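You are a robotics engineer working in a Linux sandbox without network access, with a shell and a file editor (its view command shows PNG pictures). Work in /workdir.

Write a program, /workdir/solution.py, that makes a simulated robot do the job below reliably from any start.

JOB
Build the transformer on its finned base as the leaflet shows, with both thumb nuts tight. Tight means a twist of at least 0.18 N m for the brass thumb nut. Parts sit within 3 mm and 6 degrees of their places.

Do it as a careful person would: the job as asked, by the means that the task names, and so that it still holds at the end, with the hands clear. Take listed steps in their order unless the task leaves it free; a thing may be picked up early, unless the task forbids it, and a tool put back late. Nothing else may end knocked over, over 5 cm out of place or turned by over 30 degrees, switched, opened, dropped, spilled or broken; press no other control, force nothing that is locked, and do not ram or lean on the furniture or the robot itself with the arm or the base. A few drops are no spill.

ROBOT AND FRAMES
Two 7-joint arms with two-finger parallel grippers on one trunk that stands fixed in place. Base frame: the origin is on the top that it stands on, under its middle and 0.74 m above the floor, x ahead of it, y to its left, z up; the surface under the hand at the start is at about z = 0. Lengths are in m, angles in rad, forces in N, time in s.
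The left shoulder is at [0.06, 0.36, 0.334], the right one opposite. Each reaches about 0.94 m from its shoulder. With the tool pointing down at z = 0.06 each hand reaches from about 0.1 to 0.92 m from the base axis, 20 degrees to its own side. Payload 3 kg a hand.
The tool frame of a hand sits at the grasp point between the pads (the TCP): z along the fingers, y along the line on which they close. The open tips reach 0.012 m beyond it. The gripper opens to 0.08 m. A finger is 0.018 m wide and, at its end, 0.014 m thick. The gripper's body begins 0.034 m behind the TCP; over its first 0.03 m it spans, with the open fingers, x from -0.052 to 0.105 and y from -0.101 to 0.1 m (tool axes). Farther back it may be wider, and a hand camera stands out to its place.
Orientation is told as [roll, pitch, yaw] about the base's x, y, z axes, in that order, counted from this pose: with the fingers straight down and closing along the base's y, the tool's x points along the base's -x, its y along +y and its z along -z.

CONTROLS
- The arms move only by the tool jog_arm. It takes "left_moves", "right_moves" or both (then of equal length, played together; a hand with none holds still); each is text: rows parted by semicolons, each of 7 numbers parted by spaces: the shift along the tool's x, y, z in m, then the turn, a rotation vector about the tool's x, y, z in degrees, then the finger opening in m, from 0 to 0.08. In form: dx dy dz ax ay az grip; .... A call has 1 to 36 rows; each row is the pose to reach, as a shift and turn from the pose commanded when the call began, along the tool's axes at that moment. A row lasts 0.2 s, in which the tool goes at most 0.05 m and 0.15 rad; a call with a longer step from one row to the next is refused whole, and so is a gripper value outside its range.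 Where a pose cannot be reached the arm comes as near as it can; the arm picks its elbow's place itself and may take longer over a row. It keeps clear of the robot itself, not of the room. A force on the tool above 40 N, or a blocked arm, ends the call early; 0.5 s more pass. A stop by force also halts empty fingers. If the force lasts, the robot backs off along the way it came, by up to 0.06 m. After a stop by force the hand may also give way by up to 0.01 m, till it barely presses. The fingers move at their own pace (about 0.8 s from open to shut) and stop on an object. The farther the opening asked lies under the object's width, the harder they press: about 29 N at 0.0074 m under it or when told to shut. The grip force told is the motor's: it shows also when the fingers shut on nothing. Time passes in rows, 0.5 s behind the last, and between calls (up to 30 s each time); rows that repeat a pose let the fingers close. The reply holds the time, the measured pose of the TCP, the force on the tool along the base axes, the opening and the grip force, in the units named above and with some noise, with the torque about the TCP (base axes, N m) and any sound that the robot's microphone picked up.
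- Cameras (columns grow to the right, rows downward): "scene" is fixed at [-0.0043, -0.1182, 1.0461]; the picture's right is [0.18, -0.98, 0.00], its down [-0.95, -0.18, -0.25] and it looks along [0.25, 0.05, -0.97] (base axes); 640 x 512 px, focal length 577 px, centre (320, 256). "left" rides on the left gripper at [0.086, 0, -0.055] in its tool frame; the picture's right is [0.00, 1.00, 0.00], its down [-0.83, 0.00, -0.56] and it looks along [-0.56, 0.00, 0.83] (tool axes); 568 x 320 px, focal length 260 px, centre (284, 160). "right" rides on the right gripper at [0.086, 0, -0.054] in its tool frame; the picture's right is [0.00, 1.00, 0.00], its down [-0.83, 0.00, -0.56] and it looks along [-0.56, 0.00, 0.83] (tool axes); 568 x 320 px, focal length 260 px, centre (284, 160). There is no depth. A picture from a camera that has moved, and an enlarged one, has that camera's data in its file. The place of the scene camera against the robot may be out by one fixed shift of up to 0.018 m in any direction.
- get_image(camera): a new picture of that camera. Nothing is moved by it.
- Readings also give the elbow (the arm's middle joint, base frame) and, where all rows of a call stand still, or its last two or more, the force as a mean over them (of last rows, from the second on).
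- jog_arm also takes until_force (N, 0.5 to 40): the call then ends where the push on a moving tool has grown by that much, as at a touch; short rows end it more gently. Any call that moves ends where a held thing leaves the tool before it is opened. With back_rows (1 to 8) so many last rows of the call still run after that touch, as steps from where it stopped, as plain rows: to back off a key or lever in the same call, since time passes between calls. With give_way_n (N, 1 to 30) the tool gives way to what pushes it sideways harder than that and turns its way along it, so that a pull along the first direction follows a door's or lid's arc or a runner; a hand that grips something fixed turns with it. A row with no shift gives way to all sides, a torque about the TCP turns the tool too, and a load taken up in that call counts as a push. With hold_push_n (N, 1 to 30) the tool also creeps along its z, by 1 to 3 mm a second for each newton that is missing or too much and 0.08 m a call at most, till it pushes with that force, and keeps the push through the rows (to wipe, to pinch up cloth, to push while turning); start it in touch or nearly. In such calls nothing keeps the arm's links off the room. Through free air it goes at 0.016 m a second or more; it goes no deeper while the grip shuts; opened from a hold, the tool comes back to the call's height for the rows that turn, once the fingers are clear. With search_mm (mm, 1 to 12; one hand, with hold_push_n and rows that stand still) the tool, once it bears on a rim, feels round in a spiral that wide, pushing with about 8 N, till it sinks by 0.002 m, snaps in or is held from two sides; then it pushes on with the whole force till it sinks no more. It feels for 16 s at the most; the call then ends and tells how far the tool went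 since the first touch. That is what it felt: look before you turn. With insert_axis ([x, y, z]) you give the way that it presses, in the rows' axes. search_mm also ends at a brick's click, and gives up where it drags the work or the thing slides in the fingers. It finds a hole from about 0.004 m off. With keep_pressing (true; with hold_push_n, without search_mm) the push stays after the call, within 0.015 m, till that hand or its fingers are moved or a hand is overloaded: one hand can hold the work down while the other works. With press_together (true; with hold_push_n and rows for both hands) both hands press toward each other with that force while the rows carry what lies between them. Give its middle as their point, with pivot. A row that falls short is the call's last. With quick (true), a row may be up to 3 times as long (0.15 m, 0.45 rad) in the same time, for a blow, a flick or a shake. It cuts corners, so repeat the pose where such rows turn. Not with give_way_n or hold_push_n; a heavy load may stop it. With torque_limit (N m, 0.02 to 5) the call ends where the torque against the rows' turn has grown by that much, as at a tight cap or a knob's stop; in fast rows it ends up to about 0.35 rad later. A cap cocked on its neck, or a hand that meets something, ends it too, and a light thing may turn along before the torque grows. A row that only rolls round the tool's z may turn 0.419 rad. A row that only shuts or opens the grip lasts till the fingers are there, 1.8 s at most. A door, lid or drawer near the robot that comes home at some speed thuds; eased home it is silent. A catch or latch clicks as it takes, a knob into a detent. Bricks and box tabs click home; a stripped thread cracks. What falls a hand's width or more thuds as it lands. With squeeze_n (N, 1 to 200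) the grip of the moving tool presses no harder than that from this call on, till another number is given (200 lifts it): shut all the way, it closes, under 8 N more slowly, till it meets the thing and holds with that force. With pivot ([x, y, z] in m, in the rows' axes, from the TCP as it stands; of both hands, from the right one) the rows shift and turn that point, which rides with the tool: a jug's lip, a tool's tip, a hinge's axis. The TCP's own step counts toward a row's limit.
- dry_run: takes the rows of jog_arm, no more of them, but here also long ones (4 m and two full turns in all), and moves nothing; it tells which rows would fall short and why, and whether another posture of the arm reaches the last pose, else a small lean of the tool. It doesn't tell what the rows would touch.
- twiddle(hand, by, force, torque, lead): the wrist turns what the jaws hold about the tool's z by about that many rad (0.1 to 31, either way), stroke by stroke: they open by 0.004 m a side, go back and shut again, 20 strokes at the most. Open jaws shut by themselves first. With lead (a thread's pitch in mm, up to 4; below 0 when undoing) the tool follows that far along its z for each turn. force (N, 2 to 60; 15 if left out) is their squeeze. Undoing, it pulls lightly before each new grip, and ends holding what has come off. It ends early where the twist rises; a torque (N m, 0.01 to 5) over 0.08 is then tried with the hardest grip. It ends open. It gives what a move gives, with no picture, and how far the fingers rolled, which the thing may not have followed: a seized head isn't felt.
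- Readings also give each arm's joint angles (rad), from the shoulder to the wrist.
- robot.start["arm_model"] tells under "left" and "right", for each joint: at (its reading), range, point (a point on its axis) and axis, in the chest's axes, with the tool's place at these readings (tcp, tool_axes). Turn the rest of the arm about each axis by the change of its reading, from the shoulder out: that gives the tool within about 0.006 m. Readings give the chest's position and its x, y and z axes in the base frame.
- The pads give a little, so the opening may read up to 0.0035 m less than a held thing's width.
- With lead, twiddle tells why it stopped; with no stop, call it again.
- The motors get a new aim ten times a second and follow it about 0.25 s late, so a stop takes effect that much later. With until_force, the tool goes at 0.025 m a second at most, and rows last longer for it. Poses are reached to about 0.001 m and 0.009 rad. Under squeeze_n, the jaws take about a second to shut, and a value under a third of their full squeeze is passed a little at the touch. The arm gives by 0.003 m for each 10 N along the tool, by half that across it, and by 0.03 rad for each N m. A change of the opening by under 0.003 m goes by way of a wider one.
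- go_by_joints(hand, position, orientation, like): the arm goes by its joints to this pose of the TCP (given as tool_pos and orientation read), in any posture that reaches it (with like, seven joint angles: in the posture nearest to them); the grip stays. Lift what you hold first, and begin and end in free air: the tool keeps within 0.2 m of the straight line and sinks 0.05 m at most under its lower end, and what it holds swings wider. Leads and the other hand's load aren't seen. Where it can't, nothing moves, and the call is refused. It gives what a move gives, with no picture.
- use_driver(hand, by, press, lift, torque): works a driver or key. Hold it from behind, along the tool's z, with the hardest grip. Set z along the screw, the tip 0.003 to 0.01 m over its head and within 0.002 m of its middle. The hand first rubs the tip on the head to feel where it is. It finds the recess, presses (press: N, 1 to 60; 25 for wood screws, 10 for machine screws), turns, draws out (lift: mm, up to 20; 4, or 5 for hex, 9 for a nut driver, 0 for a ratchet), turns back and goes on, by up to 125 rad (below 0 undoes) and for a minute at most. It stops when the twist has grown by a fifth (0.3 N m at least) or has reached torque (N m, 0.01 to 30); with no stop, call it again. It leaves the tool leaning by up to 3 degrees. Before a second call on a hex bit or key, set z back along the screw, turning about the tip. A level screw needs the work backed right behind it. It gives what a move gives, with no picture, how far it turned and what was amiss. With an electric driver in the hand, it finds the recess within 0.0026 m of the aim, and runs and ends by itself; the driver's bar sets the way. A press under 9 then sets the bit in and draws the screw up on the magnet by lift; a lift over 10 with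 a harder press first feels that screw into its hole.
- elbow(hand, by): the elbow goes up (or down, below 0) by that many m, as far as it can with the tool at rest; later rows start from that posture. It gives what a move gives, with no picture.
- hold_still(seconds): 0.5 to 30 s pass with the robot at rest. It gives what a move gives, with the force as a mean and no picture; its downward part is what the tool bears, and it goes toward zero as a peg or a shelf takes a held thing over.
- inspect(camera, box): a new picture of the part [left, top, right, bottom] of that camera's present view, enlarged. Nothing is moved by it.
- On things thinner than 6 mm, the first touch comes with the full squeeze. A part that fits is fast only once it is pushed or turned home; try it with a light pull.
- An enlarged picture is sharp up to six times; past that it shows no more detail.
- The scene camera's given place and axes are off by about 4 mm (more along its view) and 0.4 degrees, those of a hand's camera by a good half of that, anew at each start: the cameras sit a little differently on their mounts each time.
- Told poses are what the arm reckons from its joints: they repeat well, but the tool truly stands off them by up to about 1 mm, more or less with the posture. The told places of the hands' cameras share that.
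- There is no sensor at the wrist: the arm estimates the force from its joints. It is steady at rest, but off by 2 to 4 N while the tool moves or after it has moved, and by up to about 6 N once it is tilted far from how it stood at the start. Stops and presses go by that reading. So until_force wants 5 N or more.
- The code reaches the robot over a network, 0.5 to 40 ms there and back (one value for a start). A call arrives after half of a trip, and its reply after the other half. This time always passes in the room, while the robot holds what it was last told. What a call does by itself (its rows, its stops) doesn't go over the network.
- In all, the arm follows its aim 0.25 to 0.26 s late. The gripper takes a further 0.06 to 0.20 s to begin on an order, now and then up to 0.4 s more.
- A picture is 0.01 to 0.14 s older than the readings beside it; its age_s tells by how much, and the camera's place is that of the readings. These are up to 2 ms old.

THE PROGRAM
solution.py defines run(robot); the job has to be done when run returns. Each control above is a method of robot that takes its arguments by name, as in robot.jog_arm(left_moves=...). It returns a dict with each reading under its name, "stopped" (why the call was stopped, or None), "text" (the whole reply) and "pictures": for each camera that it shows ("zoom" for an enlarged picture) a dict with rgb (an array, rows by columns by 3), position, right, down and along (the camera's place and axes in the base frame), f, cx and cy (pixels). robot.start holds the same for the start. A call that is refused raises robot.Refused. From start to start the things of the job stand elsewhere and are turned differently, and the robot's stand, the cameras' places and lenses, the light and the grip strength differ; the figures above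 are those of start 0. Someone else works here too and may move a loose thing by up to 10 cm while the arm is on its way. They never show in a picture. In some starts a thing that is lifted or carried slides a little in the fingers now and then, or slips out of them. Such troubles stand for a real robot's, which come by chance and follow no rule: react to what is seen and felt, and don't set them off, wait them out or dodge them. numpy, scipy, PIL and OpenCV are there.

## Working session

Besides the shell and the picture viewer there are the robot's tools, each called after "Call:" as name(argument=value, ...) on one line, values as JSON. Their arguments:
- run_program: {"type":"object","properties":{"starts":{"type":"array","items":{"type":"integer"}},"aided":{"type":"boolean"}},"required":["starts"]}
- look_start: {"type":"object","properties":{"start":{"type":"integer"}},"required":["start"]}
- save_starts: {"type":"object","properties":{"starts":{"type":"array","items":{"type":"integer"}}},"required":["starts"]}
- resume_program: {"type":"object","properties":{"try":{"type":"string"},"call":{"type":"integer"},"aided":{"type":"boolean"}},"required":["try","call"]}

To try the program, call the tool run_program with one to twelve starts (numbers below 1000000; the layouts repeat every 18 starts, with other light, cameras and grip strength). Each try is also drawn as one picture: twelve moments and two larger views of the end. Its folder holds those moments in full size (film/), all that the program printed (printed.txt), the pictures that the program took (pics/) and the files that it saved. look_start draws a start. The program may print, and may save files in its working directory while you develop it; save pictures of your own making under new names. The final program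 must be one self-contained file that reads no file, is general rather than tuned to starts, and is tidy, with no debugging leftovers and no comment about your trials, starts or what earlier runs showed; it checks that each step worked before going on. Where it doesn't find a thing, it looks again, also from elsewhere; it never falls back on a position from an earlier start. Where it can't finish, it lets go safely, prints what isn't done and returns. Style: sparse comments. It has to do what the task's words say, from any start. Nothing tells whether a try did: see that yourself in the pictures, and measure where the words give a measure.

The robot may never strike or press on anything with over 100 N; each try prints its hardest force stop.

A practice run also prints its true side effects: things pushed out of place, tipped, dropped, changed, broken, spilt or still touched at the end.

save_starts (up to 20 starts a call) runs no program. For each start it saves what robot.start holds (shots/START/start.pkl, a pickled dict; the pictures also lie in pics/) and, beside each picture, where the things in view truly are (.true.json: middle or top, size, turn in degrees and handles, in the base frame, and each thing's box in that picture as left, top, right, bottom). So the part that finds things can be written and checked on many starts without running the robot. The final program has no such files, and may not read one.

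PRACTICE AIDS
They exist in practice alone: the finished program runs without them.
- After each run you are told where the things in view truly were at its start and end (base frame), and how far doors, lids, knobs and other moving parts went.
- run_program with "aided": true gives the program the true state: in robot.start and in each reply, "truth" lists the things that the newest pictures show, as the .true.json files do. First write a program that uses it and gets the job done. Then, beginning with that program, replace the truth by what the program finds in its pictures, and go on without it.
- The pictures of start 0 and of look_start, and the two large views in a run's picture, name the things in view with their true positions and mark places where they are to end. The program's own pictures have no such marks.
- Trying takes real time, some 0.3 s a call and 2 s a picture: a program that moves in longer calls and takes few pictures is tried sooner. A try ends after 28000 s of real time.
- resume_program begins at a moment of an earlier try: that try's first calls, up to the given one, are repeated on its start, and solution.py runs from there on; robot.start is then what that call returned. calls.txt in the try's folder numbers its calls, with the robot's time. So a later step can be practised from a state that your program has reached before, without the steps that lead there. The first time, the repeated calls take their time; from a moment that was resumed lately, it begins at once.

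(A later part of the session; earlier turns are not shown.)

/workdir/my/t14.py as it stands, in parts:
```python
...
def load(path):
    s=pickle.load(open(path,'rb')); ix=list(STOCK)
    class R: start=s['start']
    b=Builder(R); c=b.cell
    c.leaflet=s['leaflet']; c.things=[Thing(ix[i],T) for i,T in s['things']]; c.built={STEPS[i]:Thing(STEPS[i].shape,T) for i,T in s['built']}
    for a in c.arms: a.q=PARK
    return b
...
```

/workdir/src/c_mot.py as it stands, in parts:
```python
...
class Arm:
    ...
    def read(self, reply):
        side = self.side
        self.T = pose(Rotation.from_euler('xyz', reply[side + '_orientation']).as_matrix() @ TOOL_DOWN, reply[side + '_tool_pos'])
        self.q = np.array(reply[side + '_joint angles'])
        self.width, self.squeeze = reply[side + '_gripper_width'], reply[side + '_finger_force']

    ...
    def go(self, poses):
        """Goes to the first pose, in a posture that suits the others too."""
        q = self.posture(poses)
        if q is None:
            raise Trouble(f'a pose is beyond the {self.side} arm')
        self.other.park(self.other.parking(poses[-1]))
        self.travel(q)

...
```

```bash
cd /workdir && cat src/b_vis.py src/d_find.py
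```

```text
# ---------------------------------------------------------------- the parts

PLATE_TOP, FRAME_TOP, STUD_TOP, STUDS = 0.026, 0.0327, 0.109, (0.047, -0.047)
CORE_HEIGHT, YOKE = 0.0325, 0.0099
NUT_HEIGHT, THREAD = 0.016, 0.001
EYE, OVER, ON_SIDE, ON_END = np.eye(4), spin(x=PI), spin(x=PI / 2), spin(y=PI / 2)
SIGNS = np.array([(x, y, z) for x in (-1, 1) for y in (-1, 1) for z in (-1, 1)])


def ring(outer, inner, z0, z1):
    (a, b), (c, d) = outer, inner
    return [((-a, -b, z0), (a, -d, z1)), ((-a, d, z0), (a, b, z1)), ((-a, -d, z0), (-c, d, z1)), ((c, -d, z0), (a, d, z1))]


def block_edges(blocks, hidden=(), chamfer=0.0, bevelled=()):
    """Edge points of some blocks as rows: point, direction, the normals of the two faces, chamfer."""
    solids, rows = [box(EYE, lo, hi) for lo, hi in (*blocks, *hidden)], []
    for lo, hi in np.array(blocks):
        for along, i, j in ((0, 1, 2), (1, 0, 2), (2, 0, 1)):
            count = int((hi[along] - lo[along]) / .002)
            for si, sj in ((-1, -1), (-1, 1), (1, -1), (1, 1)):
                t, n1, n2 = np.eye(3)[along], si * np.eye(3)[i], sj * np.eye(3)[j]
                p = np.tile(np.where(n1 + n2 > 0, hi, lo), (count, 1))
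                p[:, along] = np.linspace(lo[along], hi[along], 2 * count + 1)[1::2]
                free = np.minimum(*(box_distance(p + 2e-4 * side, solids) for side in (n1 - n2, n2 - n1))) > 0
                bevel = chamfer * np.isin(p[:, 2], bevelled)
                rows.append(np.c_[p, np.tile(np.r_[t, n1, n2], (count, 1)), bevel][free])
    return np.vstack(rows)


def rim_edges(x, y, z, chamfer=0.0):
    rows = block_edges([((-x, -y, z - .001), (x, y, z))], (), chamfer, [z])
    return rows[rows[:, 2] == z]


def circle_edges(x, z, radius, outward, face):
    a = np.linspace(0, 2 * PI, int(max(14, radius * 6000)), endpoint=False)
    out = np.c_[np.cos(a), np.sin(a), 0 * a]
    return np.c_[out * radius + [x, 0, z], np.cross(UP, out), out * outward, out * 0 + UP * face, 0 * a]


class Shape:
    """A part as blocks, edges and upright rods, with its origin in the middle of its underside."""

    def __init__(self, name, colour, blocks, edges, rods=(), rests=(), folds=2, reversible=False):
        self.name, self.colour, self.edges, self.rods, self.round = name, colour, np.vstack(edges), rods, folds > 2
        self.solids = [box(EYE, lo, hi) for lo, hi in blocks]
        self.points = np.vstack([apply(T, SIGNS * half) for T, half in self.solids])
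        low, high = self.points.min(0), self.points.max(0)
        self.middle, self.size = (low + high) / 2, high - low
        self.corners = self.middle + SIGNS * self.size / 2
        self.balance = np.average([T[:3, 3] for T, _ in self.solids], 0, [half.prod() for _, half in self.solids])
        self.painted = self.solids
        centred = shift(*-self.middle)
        self.rests = [self.grounded(R @ centred) for R in (EYE, *rests)]
        self.symmetries = [inv(centred) @ spin(z=2 * PI * k / folds) @ R @ centred
                           for R in (EYE, OVER)[:1 + reversible] for k in range(folds)]

    def grounded(self, T):
        return shift(z=-apply(T, self.points)[:, 2].min()) @ T

    def outline(self, eye):
        """Points, directions and vagueness of the edges that face an eye given in the part's own frame."""
        p, t, n1, n2, chamfer = np.split(self.edges, [3, 6, 9, 12], axis=1)
        a, b = dot(eye - p, n1)[:, None], dot(eye - p, n2)[:, None]
        both = (a > 0) & (b > 0)
        p = p - chamfer * np.where(both, (n1 + n2) / 2, np.where((a > 0) == (a + b > 0), n1, n2))
        facing = ((a > 0) | (b > 0))[:, 0]
        points, directions, vague = [p[facing]], [t[facing]], (.7 * chamfer * both)[facing, 0]
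        for x, radius, z0, z1 in self.rods:
            offset = (eye - [x, 0, 0]) * [1, 1, 0]
            k = min(radius / max(np.linalg.norm(offset), 1e-6), 1.0)
            z = np.arange(z0, z1, .002)[:, None] * UP
            for side in (-1, 1):
                points.append(z + [x, 0, 0] + radius * (k * unit(offset) + side * np.sqrt(1 - k * k) * np.cross(UP, unit(offset))))
                directions.append(z * 0 + UP)
        points = np.vstack(points)
        return points, np.vstack(directions), np.pad(vague, (0, len(points) - len(vague)))

    def boxes(self, T):
        return moved(T, self.solids)

    def hull(self, T):
        return T @ shift(*self.middle), self.size / 2

    def balls(self, T):
        counts = np.ceil(self.size / .018).astype(int)
        steps = self.size / counts
        centres = self.middle - self.size / 2 + (np.array(list(np.ndindex(*counts))) + .5) * steps
        return np.c_[apply(T, centres), np.full(len(centres), np.linalg.norm(steps) / 2.4)]


def core_shape():
    legs = ((-.03257, -.0225), (-.0098, .0098), (.0225, .03257))
    blocks = [((-.03257, -.0135, 0), (.03257, .0135, YOKE))] + [((a, -.0135, YOKE), (b, .0135, CORE_HEIGHT)) for a, b in legs]
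    return Shape('core', 'grey', blocks, [block_edges(blocks, (), .001, [CORE_HEIGHT])], rests=(OVER, ON_SIDE, ON_END))


def coil_shape(colour, height):
    flange, hole, thick = (.02157, .0262), (.0102, .0139), .0012
    flanges = ring(flange, hole, height - thick, height) + ring(flange, hole, 0, thick)
    winding = ring((.0205, .025), hole, thick, height - thick)
    return Shape(colour + ' coil', colour, flanges + winding, [block_edges(flanges, winding)], rests=(ON_SIDE, ON_END), reversible=True)


def bar_shape():
    blocks = [((-.059, -.01, 0), (.059, .01, .01))]
    holes = [circle_edges(x, z, .0037, -1, face) for x in STUDS for z, face in ((0, -1), (.01, 1))]
    return Shape('clamp bar', 'red', blocks, [block_edges(blocks, (), .0008, [0, .01])] + holes, rests=(ON_SIDE,), reversible=True)


def nut_shape():
    blocks = [((-x, -y, z0), (x, y, z1)) for x, y, z0, z1 in (
        (.009, .009, .0055, NUT_HEIGHT), (.013, .004, .0055, .0145), (.004, .013, .0055, .0145), (.005, .005, 0, .0055))]
    circles = [circle_edges(0, z, radius, 0, face) for z, radius, face in (
        (NUT_HEIGHT, .0118, 1), (NUT_HEIGHT, .0032, 1), (.0055, .0118, -1), (0, .007, -1), (0, .0032, -1))]
    return Shape('nut', 'brass', blocks, circles, [(0, .013, .007, .015)], (OVER, ON_SIDE, spin(x=.75)), folds=12)


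def base_shape():
    blocks = ([((-.069, -.044, 0), (.069, .044, PLATE_TOP))] + ring((.036, .017), (.0329, .0139), PLATE_TOP, FRAME_TOP)
              + [((x - .0019, -.0019, PLATE_TOP), (x + .0019, .0019, STUD_TOP)) for x in STUDS])
    edges = [rim_edges(.07, .0448, PLATE_TOP, .0014), rim_edges(.036, .017, PLATE_TOP), rim_edges(.036, .017, FRAME_TOP),
             rim_edges(.0329, .0139, PLATE_TOP)] + [circle_edges(x, STUD_TOP, .0021, 0, 1) for x in STUDS]
    shape = Shape('base', 'any', blocks, edges, [(x, *rod) for x in STUDS for rod in ((.0028, .036, .092), (.003, .094, .108))])
    shape.painted = [box(EYE, (-.07, -.045, PLATE_TOP - .003), (.07, .045, PLATE_TOP))]
    return shape


CORE, YELLOW, BLUE = core_shape(), coil_shape('yellow', .017), coil_shape('blue', .027)
BAR, NUT, BASE = bar_shape(), nut_shape(), base_shape()


# ---------------------------------------------------------------- vision

def finger_boxes(T, opening):
    half = opening / 2
    spans = (((-.0105, half - .001, -.01), (.0105, half + .0155, .0135)), ((-.012, half + .002, -.04), (.012, half + .028, -.006)))
    return [box(T @ spin(z=a), lo, hi) for a in (0, PI) for lo, hi in spans]


def blocked(points, eye, boxes):
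    hit = np.zeros(len(points), bool)
    for T, half in boxes:
        p = (points - T[:3, 3]) @ T[:3, :3]
        d = (eye - T[:3, 3]) @ T[:3, :3] - p
        d[np.abs(d) < 1e-12] = 1e-12
        half = np.maximum(half - 1.5e-4, 0)
        a, b = (-half - p) / d, (half - p) / d
        enter, leave = np.minimum(a, b).max(1), np.maximum(a, b).min(1)
        hit |= (leave > np.maximum(enter, .0015 / np.linalg.norm(d, axis=1))) & (enter < 1)
    return hit


class View:
    """A picture with the pose of the tool that carries its camera (or of a fixed camera) and that camera's mount."""

    def __init__(self, picture, holder, mount=EYE, screens=()):
        self.rgb = picture['rgb']
        self.image = cv2.GaussianBlur(self.rgb.astype(np.float32), (0, 0), .7)
        self.light = cv2.GaussianBlur(255 * (self.rgb.astype(np.float32) / 255) ** 2.2, (0, 0), .7)
        self.f, self.centre = picture['f'], np.array([picture['cx'], picture['cy']]) - .5
        self.holder, self.camera, self.screens = holder, holder @ mount, list(screens)
        self.limit = np.array(self.rgb.shape[1::-1]) - 1

    @property
    def eye(self):
        return self.camera[:3, 3]

    def project(self, points, camera=None):
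        camera = self.camera if camera is None else camera
        q = (points - camera[:3, 3]) @ camera[:3, :3]
        return self.centre + self.f * q[..., :2] / np.maximum(q[..., 2:], 1e-3)

    def inside(self, uv, border=2):
        return ((uv > border) & (uv < self.limit - border)).all(-1)

    def ground(self, uv, z):
        """Where the rays through pixels meet the level z."""
        q = (np.asarray(uv) - self.centre) / self.f
        rays = np.concatenate([q, np.ones_like(q[..., :1])], -1) @ self.camera[:3, :3].T
        return self.eye + rays * (z - self.eye[2]) / np.minimum(rays[..., 2:], -1e-3)

    def pixels_per_m(self, point):
        return self.f / max((point - self.eye) @ self.camera[:3, 2], .02)

    def edges(self, shape, T, screens=()):
        """The part's edge points that this view shows: own coordinates, pixels, normals and vagueness."""
        p, t, vague = shape.outline(apply(inv(T), self.eye))
        world = apply(T, p)
        uv = self.project(world)
        along = self.project(apply(T, p + 1e-4 * t)) - uv
        keep = self.inside(uv) & (np.linalg.norm(along, axis=1) > 2.5e-5 * self.pixels_per_m(T[:3, 3]))
        keep[keep] = ~blocked(world[keep], self.eye, shape.boxes(T) + list(screens) + self.screens)
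        along = unit(along[keep])
        return p[keep], uv[keep], np.c_[-along[:, 1], along[:, 0]], vague[keep]

    def find_edges(self, uv, normals, reach):
        """Offsets along the normals to the likeliest edge within reach (pixels), and its strength."""
        most = np.max(reach)
        step = max(.5, most / 14)
        image = self.light if step <= .7 else cv2.GaussianBlur(self.light, (0, 0), step * .8)
        s = np.arange(-np.ceil(most / step) - 2, np.ceil(most / step) + 2.5) * step
        profile = 0
        for k in (-3, 0, 3):
            g = (uv + k * step * normals[:, ::-1] * [1, -1])[:, None] + s[:, None] * normals[:, None]
            profile = profile + cv2.remap(image, g.astype(np.float32), None, cv2.INTER_LINEAR, borderMode=cv2.BORDER_REPLICATE) / 3
        slope = np.linalg.norm(profile[:, 2:] - profile[:, :-2], axis=2)
        slope *= (100 / (profile.mean((1, 2))[:, None] + 4)) ** .7
        middle, s = slope[:, 1:-1], s[2:-2]
        peak = (middle >= slope[:, :-2]) & (middle > slope[:, 2:])
        far = np.abs(s) / np.reshape(reach, (-1, 1))
        merit = peak * (far < 1.1) * (np.minimum(middle, 22) + .08 * middle) * np.exp(-far ** 2)
        i, k = np.arange(len(uv)), merit.argmax(1)
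        a, b, c = slope[i, k], slope[i, k + 1], slope[i, k + 2]
        return s[k] + step * np.clip(.5 * (a - c) / np.minimum(a - 2 * b + c, -1e-6), -1, 1), b * (merit.max(1) > 0)


def nudge(T, d, centre=np.zeros(3)):
    """The pose shifted by d[:3] and turned by d[3:] about a point, all in its own axes."""
    R = turn(d[3:6])
    return T @ pose(R, d[:3] + centre - R @ centre)


def play(shifts, turns, axes=EYE):
    """The stiffness of a pose that is known to so much along and about some axes, for a part that has the given pose in them."""
    return block_diag(*(axes[:3, :3].T * np.broadcast_to(s, 3) ** -2.0 @ axes[:3, :3] for s in (shifts, turns)))


def fit(views, shape, T, stiffness, screens=(), reach=.003, riders=()):
    """Fits a part's pose to the edges in some views; twelve rows of stiffness free the camera's mount too.

    Screens are boxes that hide edges, and so are riders, which are given in the part's own frame.
    Returns the pose, the share of the edge points that the pictures bear out, and the mount's change.
    """
    prior, x, free = T, np.zeros(12), len(stiffness)
    cameras = [v.camera for v in views]
    share = 0.0
    for scale in (1, .7, .5, .35, .25, .18, .12, .1, .1):
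        data, agree = [], []
        for view, camera in zip(views, cameras):
            view.camera = nudge(camera, x[6:])
            now = nudge(prior, x, shape.middle)
            p, uv, normals, vague = view.edges(shape, now, [*screens, *moved(now, riders)])
            if len(p) < 12:
                continue
            density = view.pixels_per_m(T[:3, 3])
            span = max(2.0, max(scale * reach, .0004) * density)
            offset, strength = view.find_edges(uv, normals, span + vague * density)
            weight = np.clip((strength - 3) / 12, 0, 1) * min(1, 60 / len(p))
            data.append((view, camera, p, uv + offset[:, None] * normals, normals, weight, max(.35, span / 5) + 2 * vague * density))
            agree.append((strength > 4.5) & (np.abs(offset) < max(.9, .0003 * density) + vague * density))
        if not data:
            break
        share = np.concatenate(agree).mean()

        def misses(y):
            P = nudge(prior, y, shape.middle)
            return np.concatenate([dot(v.project(apply(P, p), nudge(c, y[6:])) - uv, n) / s for v, c, p, uv, n, _, s in data])

        weight = np.concatenate([d[5] for d in data])
        r = misses(x)
        J = np.array([misses(x + 1e-6 * e) - r for e in np.eye(12)[:free]]).T / 1e-6
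        step = np.zeros(free)
        for _ in range(6):
            w = weight / (1 + (r + J @ step) ** 2)
            step = -np.linalg.solve(J.T @ (w[:, None] * J) + stiffness, J.T @ (w * r) + stiffness @ x[:free])
        x[:free] += step
    for view, camera in zip(views, cameras):
        view.camera = camera
    return nudge(prior, x, shape.middle), share, nudge(EYE, x[6:])


# ---------------------------------------------------------------- finding things on the table

LEAFLET_WIDTH, LEAFLET_DEPTH, LEAFLET_HEIGHT, LEAFLET_SLOPE = 0.42, 0.193, 0.265, PI / 3


def leaflet_boxes(T):
    """The leaflet's frame has its origin in the middle of its front foot, and x pointing under it."""
    half, length = LEAFLET_WIDTH / 2, LEAFLET_HEIGHT / np.sin(LEAFLET_SLOPE)
    return [box(T @ spin(y=-LEAFLET_SLOPE), (0, -half, -.004), (length, half, 0)),
            box(T, (0, -half, 0), (LEAFLET_DEPTH, half, .003)),
            box(T, (.14, -half, 0), (LEAFLET_DEPTH, half, .24)), box(T, (.07, -half, 0), (.14, half, .12))]


def draw(mask, view, boxes, origin=0.0, scale=1.0):
    for T, half in boxes:
        uv = (view.project(apply(T, SIGNS * half)) - origin) * scale
        cv2.fillConvexPoly(mask, cv2.convexHull(np.clip(uv * 16, -1e6, 1e6).astype(np.int32)), 1, shift=4)
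    return mask


def hidden_mask(view, boxes, balls):
    mask = draw(np.zeros(view.rgb.shape[:2], np.uint8), view, view.screens + list(boxes))
    for centre, radius in zip(*balls):
        if (centre - view.eye) @ view.camera[:3, 2] > radius + .02:
            across = unit(np.cross(centre - view.eye, view.camera[:3, 0]))
            a = np.linspace(0, 2 * PI, 16)[:, None]
            rim = centre + radius * (np.cos(a) * across + np.sin(a) * unit(np.cross(centre - view.eye, across)))
            cv2.fillConvexPoly(mask, cv2.convexHull(np.clip(view.project(rim), -1e5, 1e5).astype(np.int32)), 1)
    return cv2.dilate(mask, np.ones((5, 5))) > 0


def colour_masks(view):
    """Which pixels differ from the teal table, and in what way."""
    red, green, blue = np.log(view.image + 8).transpose(2, 0, 1)
    teal, cool = green - red, blue - green
    table = (teal > .25) & (cool < .1)
    level, cast, light = (np.median(c[table]) for c in (teal, cool, green)) if table.mean() > .1 else (.6, -.06, 5.0)
    masks = {'blue': cool > cast + .17, 'red': teal < -.5}
    masks['any'] = (teal < .42 * level) | masks['blue'] | (cool < cast - .25)
    masks['yellow'] = (cool < cast - .22) & ~masks['red']
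    plain = masks['any'] & (np.abs(cool - cast) < .17) & (teal > -.25)
    masks['grey'] = plain & (green < light + .1)
    masks['brass'] = masks['yellow'] | (plain & (green > light + .2))
    return masks


def find_leaflet(views):
    """Looks for a straight front foot of the leaflet's width, with table before it and beside it."""
    along = np.linspace(-1, 1, 22)[:, None] * [0, LEAFLET_WIDTH / 2 - .003, 0]
    slope = np.array([np.cos(LEAFLET_SLOPE), 0, np.sin(LEAFLET_SLOPE)])
    beside = [(0, s * (LEAFLET_WIDTH / 2 + d), 0) for s in (-1, 1) for d in (.005, .012, .025)]
    points = np.vstack([along + .007 * slope, along + .03 * slope, along - [.005, 0, 0], along - [.02, 0, 0], beside])
    sign = np.r_[np.ones(44), -np.ones(50)]
    best, score = np.array([.5, .05, 0]), 0
    for span, step in (((.2, .42, .6), (.012, .03, .06)), ((.02, .04, .08), (.004, .008, .016)), ((.005, .01, .02), (.001, .002, .005))):
        grid = np.stack(np.meshgrid(*(b + np.arange(-s, s + d / 2, d) for b, s, d in zip(best, span, step))), -1).reshape(-1, 3)
        c, s = np.cos(grid[:, 2:]), np.sin(grid[:, 2:])
        world = np.stack([grid[:, :1] + c * points[:, 0] - s * points[:, 1], grid[:, 1:2] + s * points[:, 0] + c * points[:, 1],
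                          0 * c + points[:, 2]], -1)
        votes = 0
        for view in views:
            paint = np.where(view.hidden, 0, 2 * view.colours['any'] - 1).astype(np.float32)
            votes = votes + cv2.remap(paint, view.project(world).astype(np.float32), None, cv2.INTER_LINEAR)
        scores = (np.tanh(votes) * sign).mean(1)
        best, score = grid[scores >= scores.max() - .002].mean(0), scores.max()
    return flat(*best) if score > .7 else None


def spots(view, shape, explained):
    """Where blobs of the part's colour and of about its size lie on the table."""
    mask = (view.colours[shape.colour] & ~view.hidden & ~explained).astype(np.uint8)
    _, _, stats, centres = cv2.connectedComponentsWithStats(cv2.morphologyEx(mask, cv2.MORPH_OPEN, np.ones((2, 2))))
    found = []
    for area, centre in zip(stats[1:, 4], centres[1:]):
        point = view.ground(centre, min(shape.size[2], .03))
        ratio = area / view.pixels_per_m(point) ** 2 / (shape.size[0] * shape.size[1])
        if .2 < ratio < 5 and -.15 < point[0] < .75 and abs(point[1]) < .7:
            found.append((abs(np.log(ratio)), point))
    return [point for _, point in sorted(found, key=lambda f: f[0])]


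def is_level(T):
    return np.abs(T[2, :3]).max() > .997


def lying(T):
    """How far a part that lies at rest may be from a guess."""
    return play((.01, .01, .001), (.003, .003, .15), T) if is_level(T) else play((.01, .01, .004), .15, T)


def level(shape, T):
    """The pose set quite level, if it nearly is."""
    axis = T[:3, np.argmax(np.abs(T[2, :3]))]
    return nudge(T, np.r_[0, 0, 0, righting(axis * np.sign(axis[2])) @ T[:3, :3]], shape.middle) if is_level(T) else T


def silhouettes(view, shape, rest, spot, riders):
    """The poses near a spot whose outlines best cover the part's colour, with how well they do."""
    paint = np.where(view.colours[shape.colour], 1, np.where(view.colours['any'], .2, -1)) * ~view.hidden
    extent = np.linalg.norm(shape.size)
    scale = min(1.5, 44 / (extent * view.pixels_per_m(spot)))
    origin = view.project(spot)
    paint = cv2.GaussianBlur(paint.astype(np.float32), (0, 0), .4 / scale)
    window = cv2.warpAffine(paint, np.c_[np.eye(2) * scale, 56 - origin * scale], (113, 113))
    found = []
    for yaw in [0] if shape.round and abs(rest[2, 2]) > .99 else np.arange(0, 2 * PI, PI / 24):
        boxes = moved(flat(*spot[:2], yaw) @ rest, [*shape.painted, *riders])
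        mask = draw(np.zeros((81, 81), np.uint8), view, boxes, origin - 40 / scale, scale)
        _, cover, _, corner = cv2.minMaxLoc(cv2.matchTemplate(window, mask.astype(np.float32), cv2.TM_CCORR))
        x, y, _ = view.ground(origin + (np.array(corner) - 16) / scale, spot[2])
        found.append((cover, cover / max(mask.sum(), 1), flat(x, y, yaw) @ rest))
    return sorted(found, key=lambda f: -f[0])


def same_pose(shape, A, B, distance, angle):
    if np.linalg.norm(apply(A, shape.middle) - apply(B, shape.middle)) > distance:
        return False
    if shape.round:
        return A[:3, 2] @ B[:3, 2] > np.cos(angle)
    return min(np.linalg.norm(rotvec(inv(A) @ B @ S)) for S in shape.symmetries) < angle


def recognise(view, shape, spot, screens=(), riders=()):
    """The pose in which the part best explains the picture round a spot, or None."""
    best, most = None, 0
    guesses = [silhouettes(view, shape, rest, spot, riders) for rest in shape.rests]
    widest = max(g[0][0] for g in guesses)
    for ranked in guesses:
        tried = []
        for cover, filled, T in ranked[:12]:
            if cover < .8 * widest or filled < .4 or len(tried) > 1 or any(same_pose(shape, T, other, .01, .5) for other in tried):
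                continue
            tried.append(T)
            T, share, _ = fit([view], shape, T, lying(T), screens, max(.004, shape.size.max() / 20), riders)
            cells = view.edges(shape, T, screens)[1] / view.pixels_per_m(spot) / .003
            merit = len(np.unique(cells.round(), axis=0)) * (share - .4) * cover
            if merit > most and share > .6:
                best, most = T, merit
    return best
```

```bash
cd /workdir && python3 - <<'E'
import glob,numpy as np
for d in sorted(glob.glob('runs/03[68]_*')):
    try: L=open(d+'/go.txt').read().strip().split('\n')
    except Exception as e: print(d,e); continue
    dev=np.array([[float(x) for x in l.split('|')[1].split()] for l in L])
    like=np.array([[float(x) for x in l.split('|')[0].split()[2:]] for l in L])
    m=np.abs(dev).max(1)
    ref=sum('REFUSED' in l for l in open(d+'/dev.txt'))
    print(d,len(L),'dev>.1',(m>.1).sum(),'>.2',(m>.2).sum(),'>.4',(m>.4).sum(),'max %.2f'%m.max(),'refused',ref,'min q6 %.2f'%like[:,5].min(), 'n flipped',(like[:,5]<.15).sum())
E
python3 - <<'E'
import pickle
s=pickle.load(open('/workdir/runs/038_start53/state0.pkl','rb'))
print(s['start']['arm_model']['right']['range'])
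E
grep -h REFUSED runs/03[68]_*/dev.txt | cut -c1-420
```

```text
runs/036_start19 [Errno 2] No such file or directory: 'runs/036_start19/go.txt'
runs/036_start23 [Errno 2] No such file or directory: 'runs/036_start23/go.txt'
runs/036_start24 [Errno 2] No such file or directory: 'runs/036_start24/go.txt'
runs/036_start25 [Errno 2] No such file or directory: 'runs/036_start25/go.txt'
runs/036_start26 [Errno 2] No such file or directory: 'runs/036_start26/go.txt'
runs/036_start27 [Errno 2] No such file or directory: 'runs/036_start27/go.txt'
runs/036_start29 [Errno 2] No such file or directory: 'runs/036_start29/go.txt'
runs/036_start30 [Errno 2] No such file or directory: 'runs/036_start30/go.txt'
runs/036_start31 [Errno 2] No such file or directory: 'runs/036_start31/go.txt'
runs/036_start33 [Errno 2] No such file or directory: 'runs/036_start33/go.txt'
runs/036_start34 [Errno 2] No such file or directory: 'runs/036_start34/go.txt'
runs/036_start35 [Errno 2] No such file or directory: 'runs/036_start35/go.txt'
runs/038_start21 66 dev>.1 7 >.2 6 >.4 4 max 1.18 refused 1 min q6 0.38 n flipped 0
runs/038_start28 114 dev>.1 2 >.2 0 >.4 0 max 0.14 refused 0 min q6 -0.16 n flipped 3
runs/038_start41 74 dev>.1 2 >.2 0 >.4 0 max 0.18 refused 7 min q6 -0.35 n flipped 9
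runs/038_start43 96 dev>.1 6 >.2 3 >.4 2 max 0.45 refused 15 min q6 -0.43 n flipped 8
runs/038_start48 80 dev>.1 3 >.2 1 >.4 0 max 0.33 refused 0 min q6 0.38 n flipped 0
runs/038_start51 77 dev>.1 2 >.2 0 >.4 0 max 0.13 refused 0 min q6 0.50 n flipped 0
runs/038_start52 100 dev>.1 5 >.2 2 >.4 0 max 0.25 refused 0 min q6 0.42 n flipped 0
runs/038_start53 77 dev>.1 4 >.2 2 >.4 0 max 0.39 refused 0 min q6 0.54 n flipped 0
[[-2.86234, 2.86234], [-1.72788, 1.72788], [-2.86234, 2.86234], [0.10472, 3.03687], [-2.86234, 2.86234], [-0.57596, 3.12414], [-3.64774, 2.07694]]
[251 314s] left go_by_joints REFUSED it found no way there; nothing moved q [ 0.76  0.61  0.55  1.75 -0.27  0.92 -1.35] like [ 0.84  0.95  0.6   1.24 -0.27  1.15 -1.78] from [260.3 -263.1 164.0|-177.1 5.0 22.0] to [ 268.43 -347.87  149.73] [  -0.    -14.32 -180.  ]
[198 266s] right go_by_joints REFUSED it found no way there; nothing moved q [ 0.05  0.24  0.82  2.36  2.2  -0.24 -0.57] like [ 0.24  0.24  0.77  2.28  1.49  0.08 -0.46] from [422.4 -63.6 154.7|153.6 -2.2 130.3] to [417.34 102.28 213.88] [40.67 -7.19 -6.17]
[150 190s] right go_by_joints REFUSED it found no way there; nothing moved q [ 0.84 -0.71  0.32  2.54  0.11  0.78 -2.54] like [ 1.24 -1.45  0.09  2.49  0.18  0.92 -2.81] from [230.3 40.1 461.6|-167.6 -27.7 24.7] to [  74.08 -144.58  722.23] [ -44.34   58.55 -150.43]
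[153 194s] right go_by_joints REFUSED it found no way there; nothing moved q [ 1.23 -1.45  0.09  2.49  0.2   0.92 -2.82] like [ 0.93 -1.34  0.67  2.42  0.44  1.   -2.94] from [74.5 -145.1 722.6|-135.3 -58.4 29.3] to [-68.92 -13.11 602.04] [   7.07   53.53 -107.34]
[159 199s] right go_by_joints REFUSED it found no way there; nothing moved q [ 1.15 -1.25  0.54  2.45  0.17  0.93 -2.75] like [ 1.05 -1.13  1.24  2.28  0.66  1.2  -3.02] from [-53.0 -31.7 625.7|178.3 -56.0 68.3] to [-305.03  -47.72  359.09] [ 19.83  19.49 -72.77]
[183 248s] left go_by_joints REFUSED it found no way there; nothing moved q [ 2.62  0.9  -1.67  2.65  1.05  1.88  0.13] like [ 2.59  1.54 -1.81  2.83  1.32  2.12 -0.03] from [137.8 99.8 166.3|165.2 -47.0 -169.9] to [201.92 141.27 175.78] [ 0.   28.65 13.02]
[199 283s] left go_by_joints REFUSED it found no way there; nothing moved q [-2.02 -0.5  -1.28  2.76  1.76 -0.37 -1.88] like [-2.46 -0.52 -1.83  2.78  1.94 -0.54 -2.18] from [-283.4 233.7 158.7|-173.5 24.1 13.2] to [ 12.39 105.13  77.02] [  -0.      0.   -123.04]
[209 320s] left go_by_joints REFUSED it found no way there; nothing moved q [-0.06 -0.68  0.61  0.79  2.35  0.27 -2.95] like [ 0.04 -0.7   1.07  1.1   2.48  0.18 -3.02] from [-113.7 96.7 1195.3|28.1 -16.4 3.5] to [-119.98 -147.48 1016.52] [128.73  -3.55 164.77]
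[214 325s] left go_by_joints REFUSED it found no way there; nothing moved q [ 0.12 -0.58  0.96  0.9   2.38  0.13 -3.19] like [ 0.17 -0.64  1.07  1.11  1.49  0.02 -2.59] from [-98.2 -32.8 1121.5|39.9 -6.3 -7.7] to [-131.38  -77.77 1071.33] [ 128.04   11.97 -175.8 ]
[218 342s] left go_by_joints REFUSED it found no way there; nothing moved q [ 0.12 -0.58  0.96  0.9   2.38  0.13 -3.19] like [-0.14 -1.02  0.63  1.26  1.76  0.32 -2.36] from [-98.2 -32.8 1121.5|39.9 -6.3 -7.7] to [-101.63  -29.48 1083.04] [ 130.17   11.9  -163.31]
[237 404s] right go_by_joints REFUSED it found no way there; nothing moved q [ 0.17 -0.88  1.64  2.06  1.01  1.29 -3.01] like [-0.31 -0.99  1.9   2.22  1.19  1.24 -3.3 ] from [-188.8 136.0 229.9|-177.9 4.4 70.8] to [ 20.48 117.57  75.16] [  -0.    -14.32 -123.04]
[251 434s] right go_by_joints REFUSED it found no way there; nothing moved q [ 0.57 -1.21  1.36  2.16  0.99  1.28 -3.28] like [ 0.65 -1.23  0.59  2.12  0.96  1.38 -3.32] from [-249.5 75.0 304.7|168.3 -12.9 98.2] to [-116.29   16.31  660.7 ] [ -12.63   43.01 -102.05]
[285 479s] right go_by_joints REFUSED it found no way there; nothing moved q [ 0.13  0.23  1.2   2.52  1.97 -0.38 -0.07] like [-0.07  0.26  1.33  2.49  1.16 -0.25 -0.54] from [268.0 3.0 156.7|157.8 -1.5 139.0] to [317.55 110.03 221.17] [ 27.72 -27.23  20.43]
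[24 29s] left go_by_joints REFUSED it found no way there; nothing moved q [-0.61  1.17  1.72  2.74 -1.08  1.62  1.08] like [-0.85  1.64  1.72  2.83 -1.45  1.68  1.49] from [177.9 108.2 154.8|166.3 -19.0 125.0] to [218.49  81.89 169.83] [ -0.     0.   -28.09]
[154 388s] right go_by_joints REFUSED it found no way there; nothing moved q [ 0.43  0.6   0.95  2.05 -0.38  0.68 -1.05] like [ 0.84  0.62  0.6   1.99 -0.54  0.69  0.21] from [171.1 236.7 167.0|-179.8 14.3 -30.1] to [146. 236.  92.] [ 0.  0. 90.]
[200 259s] right go_by_joints REFUSED it found no way there; nothing moved q [ 0.09  0.32  0.81  2.4   1.84 -0.15 -0.75] like [ 0.23  0.34  0.85  2.16  1.14  0.05 -1.22] from [419.5 -33.3 129.2|153.4 7.0 161.3] to [424.28 171.44 251.49] [ 18.03 -41.84  53.42]
[271 372s] right go_by_joints REFUSED it found no way there; nothing moved q [-0.46  0.31  1.06  2.35  2.53 -0.28 -0.38] like [-0.06  0.34  0.88  2.27  1.59  0.05 -0.37] from [442.7 -150.5 148.5|165.4 -18.4 85.6] to [493.09  22.58 186.28] [ 40.99   4.35 -27.13]
[274 378s] right go_by_joints REFUSED it found no way there; nothing moved q [-0.34  0.64  1.24  2.15  1.83 -0.25 -0.81] like [ 0.35  0.37  0.7   2.18  0.65  0.38 -0.36] from [492.7 22.4 186.3|139.0 -3.9 152.7] to [356.73 179.1  194.85] [ 31.01 -13.06  40.03]
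[280 388s] right go_by_joints REFUSED it found no way there; nothing moved q [ 0.32  0.76  0.9   1.72  2.02 -0.27 -2.07] like [ 0.55  0.62  0.71  1.83  1.38  0.06 -1.58] from [432.0 210.1 176.7|153.7 36.6 -144.3] to [373.56 290.92 215.14] [ 24.07 -47.38  59.33]
[283 391s] right go_by_joints REFUSED it found no way there; nothing moved q [ 0.26  1.14  1.33  1.53  1.84 -0.49 -2.55] like [ 0.49  0.88  1.    1.72  1.17 -0.09 -1.84] from [372.7 291.8 215.1|156.1 47.2 -120.7] to [310.31 357.15 214.22] [ 10.61 -56.75  84.41]
[286 394s] right go_by_joints REFUSED it found no way there; nothing moved q [ 0.41  1.28  1.41  1.4   1.76 -0.46 -2.87] like [ 0.72  0.62  0.66  1.91  0.49  0.3  -1.13] from [310.9 357.3 214.5|169.1 57.1 -95.9] to [213.75 326.99 184.33] [  9.07 -37.5  105.37]
[291 398s] right go_by_joints REFUSED it found no way there; nothing moved q [ 0.63  1.24  1.22  1.11  2.44 -0.57 -3.62] like [ 0.69  0.94  0.92  1.37  1.56 -0.14 -2.56] from [227.9 368.4 204.8|176.7 52.2 -74.2] to [321.7  413.4  249.02] [-28.7  -58.98 122.25]
[109 147s] left go_by_joints REFUSED it found no way there; nothing moved q [-2.03 -0.31 -0.21  2.05 -0.18  1.74  0.01] like [-2.7  -0.3   0.    2.05  0.    1.6   0.  ] from [-216.7 639.0 450.8|172.6 -19.7 -50.9] to [-320.94  540.14  452.27] [  0.    11.94 154.7 ]
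[112 150s] right go_by_joints REFUSED it found no way there; nothing moved q [ 0.31  1.4   1.35  2.08 -1.08  1.41 -1.87] like [ 0.41  0.96  1.11  2.11 -0.64  0.98 -1.5 ] from [22.5 122.8 72.4|180.0 25.6 56.9] to [ 44.55 150.33  79.3 ] [   9.52  -23.13 -165.93]
[164 233s] left go_by_joints REFUSED it found no way there; nothing moved q [-0.44 -0.87  1.26  2.76  0.96  1.53 -0.07] like [-0.18 -0.95  1.45  2.65  1.15  1.09  1.41] from [223.1 136.4 175.4|-180.0 -28.5 176.0] to [210.     0.42 169.53] [ 0.   0.  58.9]
[266 393s] right go_by_joints REFUSED it found no way there; nothing moved q [ 0.43  0.31  0.78  2.53  2.61 -0.44 -1.98] like [ 0.19  0.29  0.99  2.52  1.73 -0.15 -1.09] from [202.8 -99.9 93.6|-179.9 0.1 -150.2] to [301.99  22.14 124.77] [ 19.84 -15.88  22.31]
[269 400s] right go_by_joints REFUSED it found no way there; nothing moved q [ 0.25  0.33  0.85  2.34  2.45 -0.2  -1.9 ] like [ 0.08  0.31  1.03  2.43  1.54  0.03 -0.91] from [301.4 22.1 125.4|160.1 15.8 -157.7] to [331.    78.46 154.76] [ 32.59 -13.97  18.38]
[272 403s] right go_by_joints REFUSED it found no way there; nothing moved q [-0.05  0.55  1.14  2.19  2.37 -0.22 -1.93] like [-0.09  0.28  1.21  2.52  0.64  0.25  0.08] from [331.0 78.1 154.5|147.5 14.3 -161.9] to [266.16 105.82 166.77] [29.45  1.29 22.64]
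[275 406s] right go_by_joints REFUSED it found no way there; nothing moved q [ 0.04  0.81  1.24  1.99  2.49 -0.57 -2.  ] like [-0.1   0.63  1.36  2.17  1.51 -0.16 -0.92] from [265.8 105.4 167.0|150.5 -1.2 -157.2] to [348.43 182.   240.  ] [ 48.85 -13.22  10.42]
[278 409s] right go_by_joints REFUSED it found no way there; nothing moved q [-0.04  0.71  1.28  1.93  2.38 -0.24 -1.88] like [-0.23  0.46  1.47  2.36  0.53  0.25  0.16] from [348.5 182.1 240.3|131.3 13.2 -169.3] to [243.75 198.13 270.35] [43.95 -0.84 26.25]
[281 414s] right go_by_joints REFUSED it found no way there; nothing moved q [ 0.13  0.8   1.26  1.73  2.86 -0.57 -2.36] like [-0.37  0.28  1.59  2.54 -0.46  0.66  1.25] from [243.5 197.4 270.3|135.8 1.4 -153.8] to [193.13  68.77 172.68] [ 0.07  0.28 19.94]
[287 420s] right go_by_joints REFUSED it found no way there; nothing moved q [ 0.01  0.67  1.38  1.91  1.95 -0.28 -1.38] like [-0.11  0.53  1.44  2.11  1.2   0.04 -0.54] from [345.9 225.9 305.7|127.6 16.6 -171.9] to [319.8  248.76 344.65] [ 59.39 -13.94  15.06]
[290 424s] right go_by_joints REFUSED it found no way there; nothing moved q [-0.01  1.06  1.66  1.8   1.88 -0.49 -1.61] like [-0.24  0.4   1.51  2.33  0.37  0.35  0.35] from [320.1 248.9 345.6|120.6 13.9 -165.2] to [219.72 206.37 288.1 ] [39.73  0.18 28.78]
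[297 430s] right go_by_joints REFUSED it found no way there; nothing moved q [ 0.02  0.66  1.4   1.88  1.97 -0.26 -1.4 ] like [-0.1   0.53  1.45  2.09  1.2   0.04 -0.56] from [337.2 239.1 323.4|125.2 17.3 -171.4] to [312.51 257.53 357.71] [ 60.75 -14.76  15.83]
[300 433s] right go_by_joints REFUSED it found no way there; nothing moved q [ 0.01  1.07  1.67  1.77  1.9  -0.49 -1.66] like [-0.23  0.4   1.52  2.32  0.37  0.35  0.35] from [312.6 258.2 357.7|119.2 14.9 -164.0] to [215.86 210.89 294.07] [40.28 -0.33 29.49]
[306 439s] right go_by_joints REFUSED it found no way there; nothing moved q [ 0.02  0.67  1.41  1.87  1.99 -0.27 -1.44] like [-0.1   0.53  1.46  2.08  1.2   0.04 -0.57] from [335.7 242.7 331.1|124.6 18.0 -171.0] to [311.86 260.08 363.2 ] [ 61.28 -15.32  15.94]
[309 442s] right go_by_joints REFUSED it found no way there; nothing moved q [ 0.01  1.05  1.67  1.77  1.91 -0.48 -1.66] like [-0.23  0.41  1.52  2.31  0.37  0.35  0.34] from [312.4 259.7 363.7|118.6 15.1 -164.4] to [215.42 212.63 296.74] [40.56 -0.64 29.72]
```

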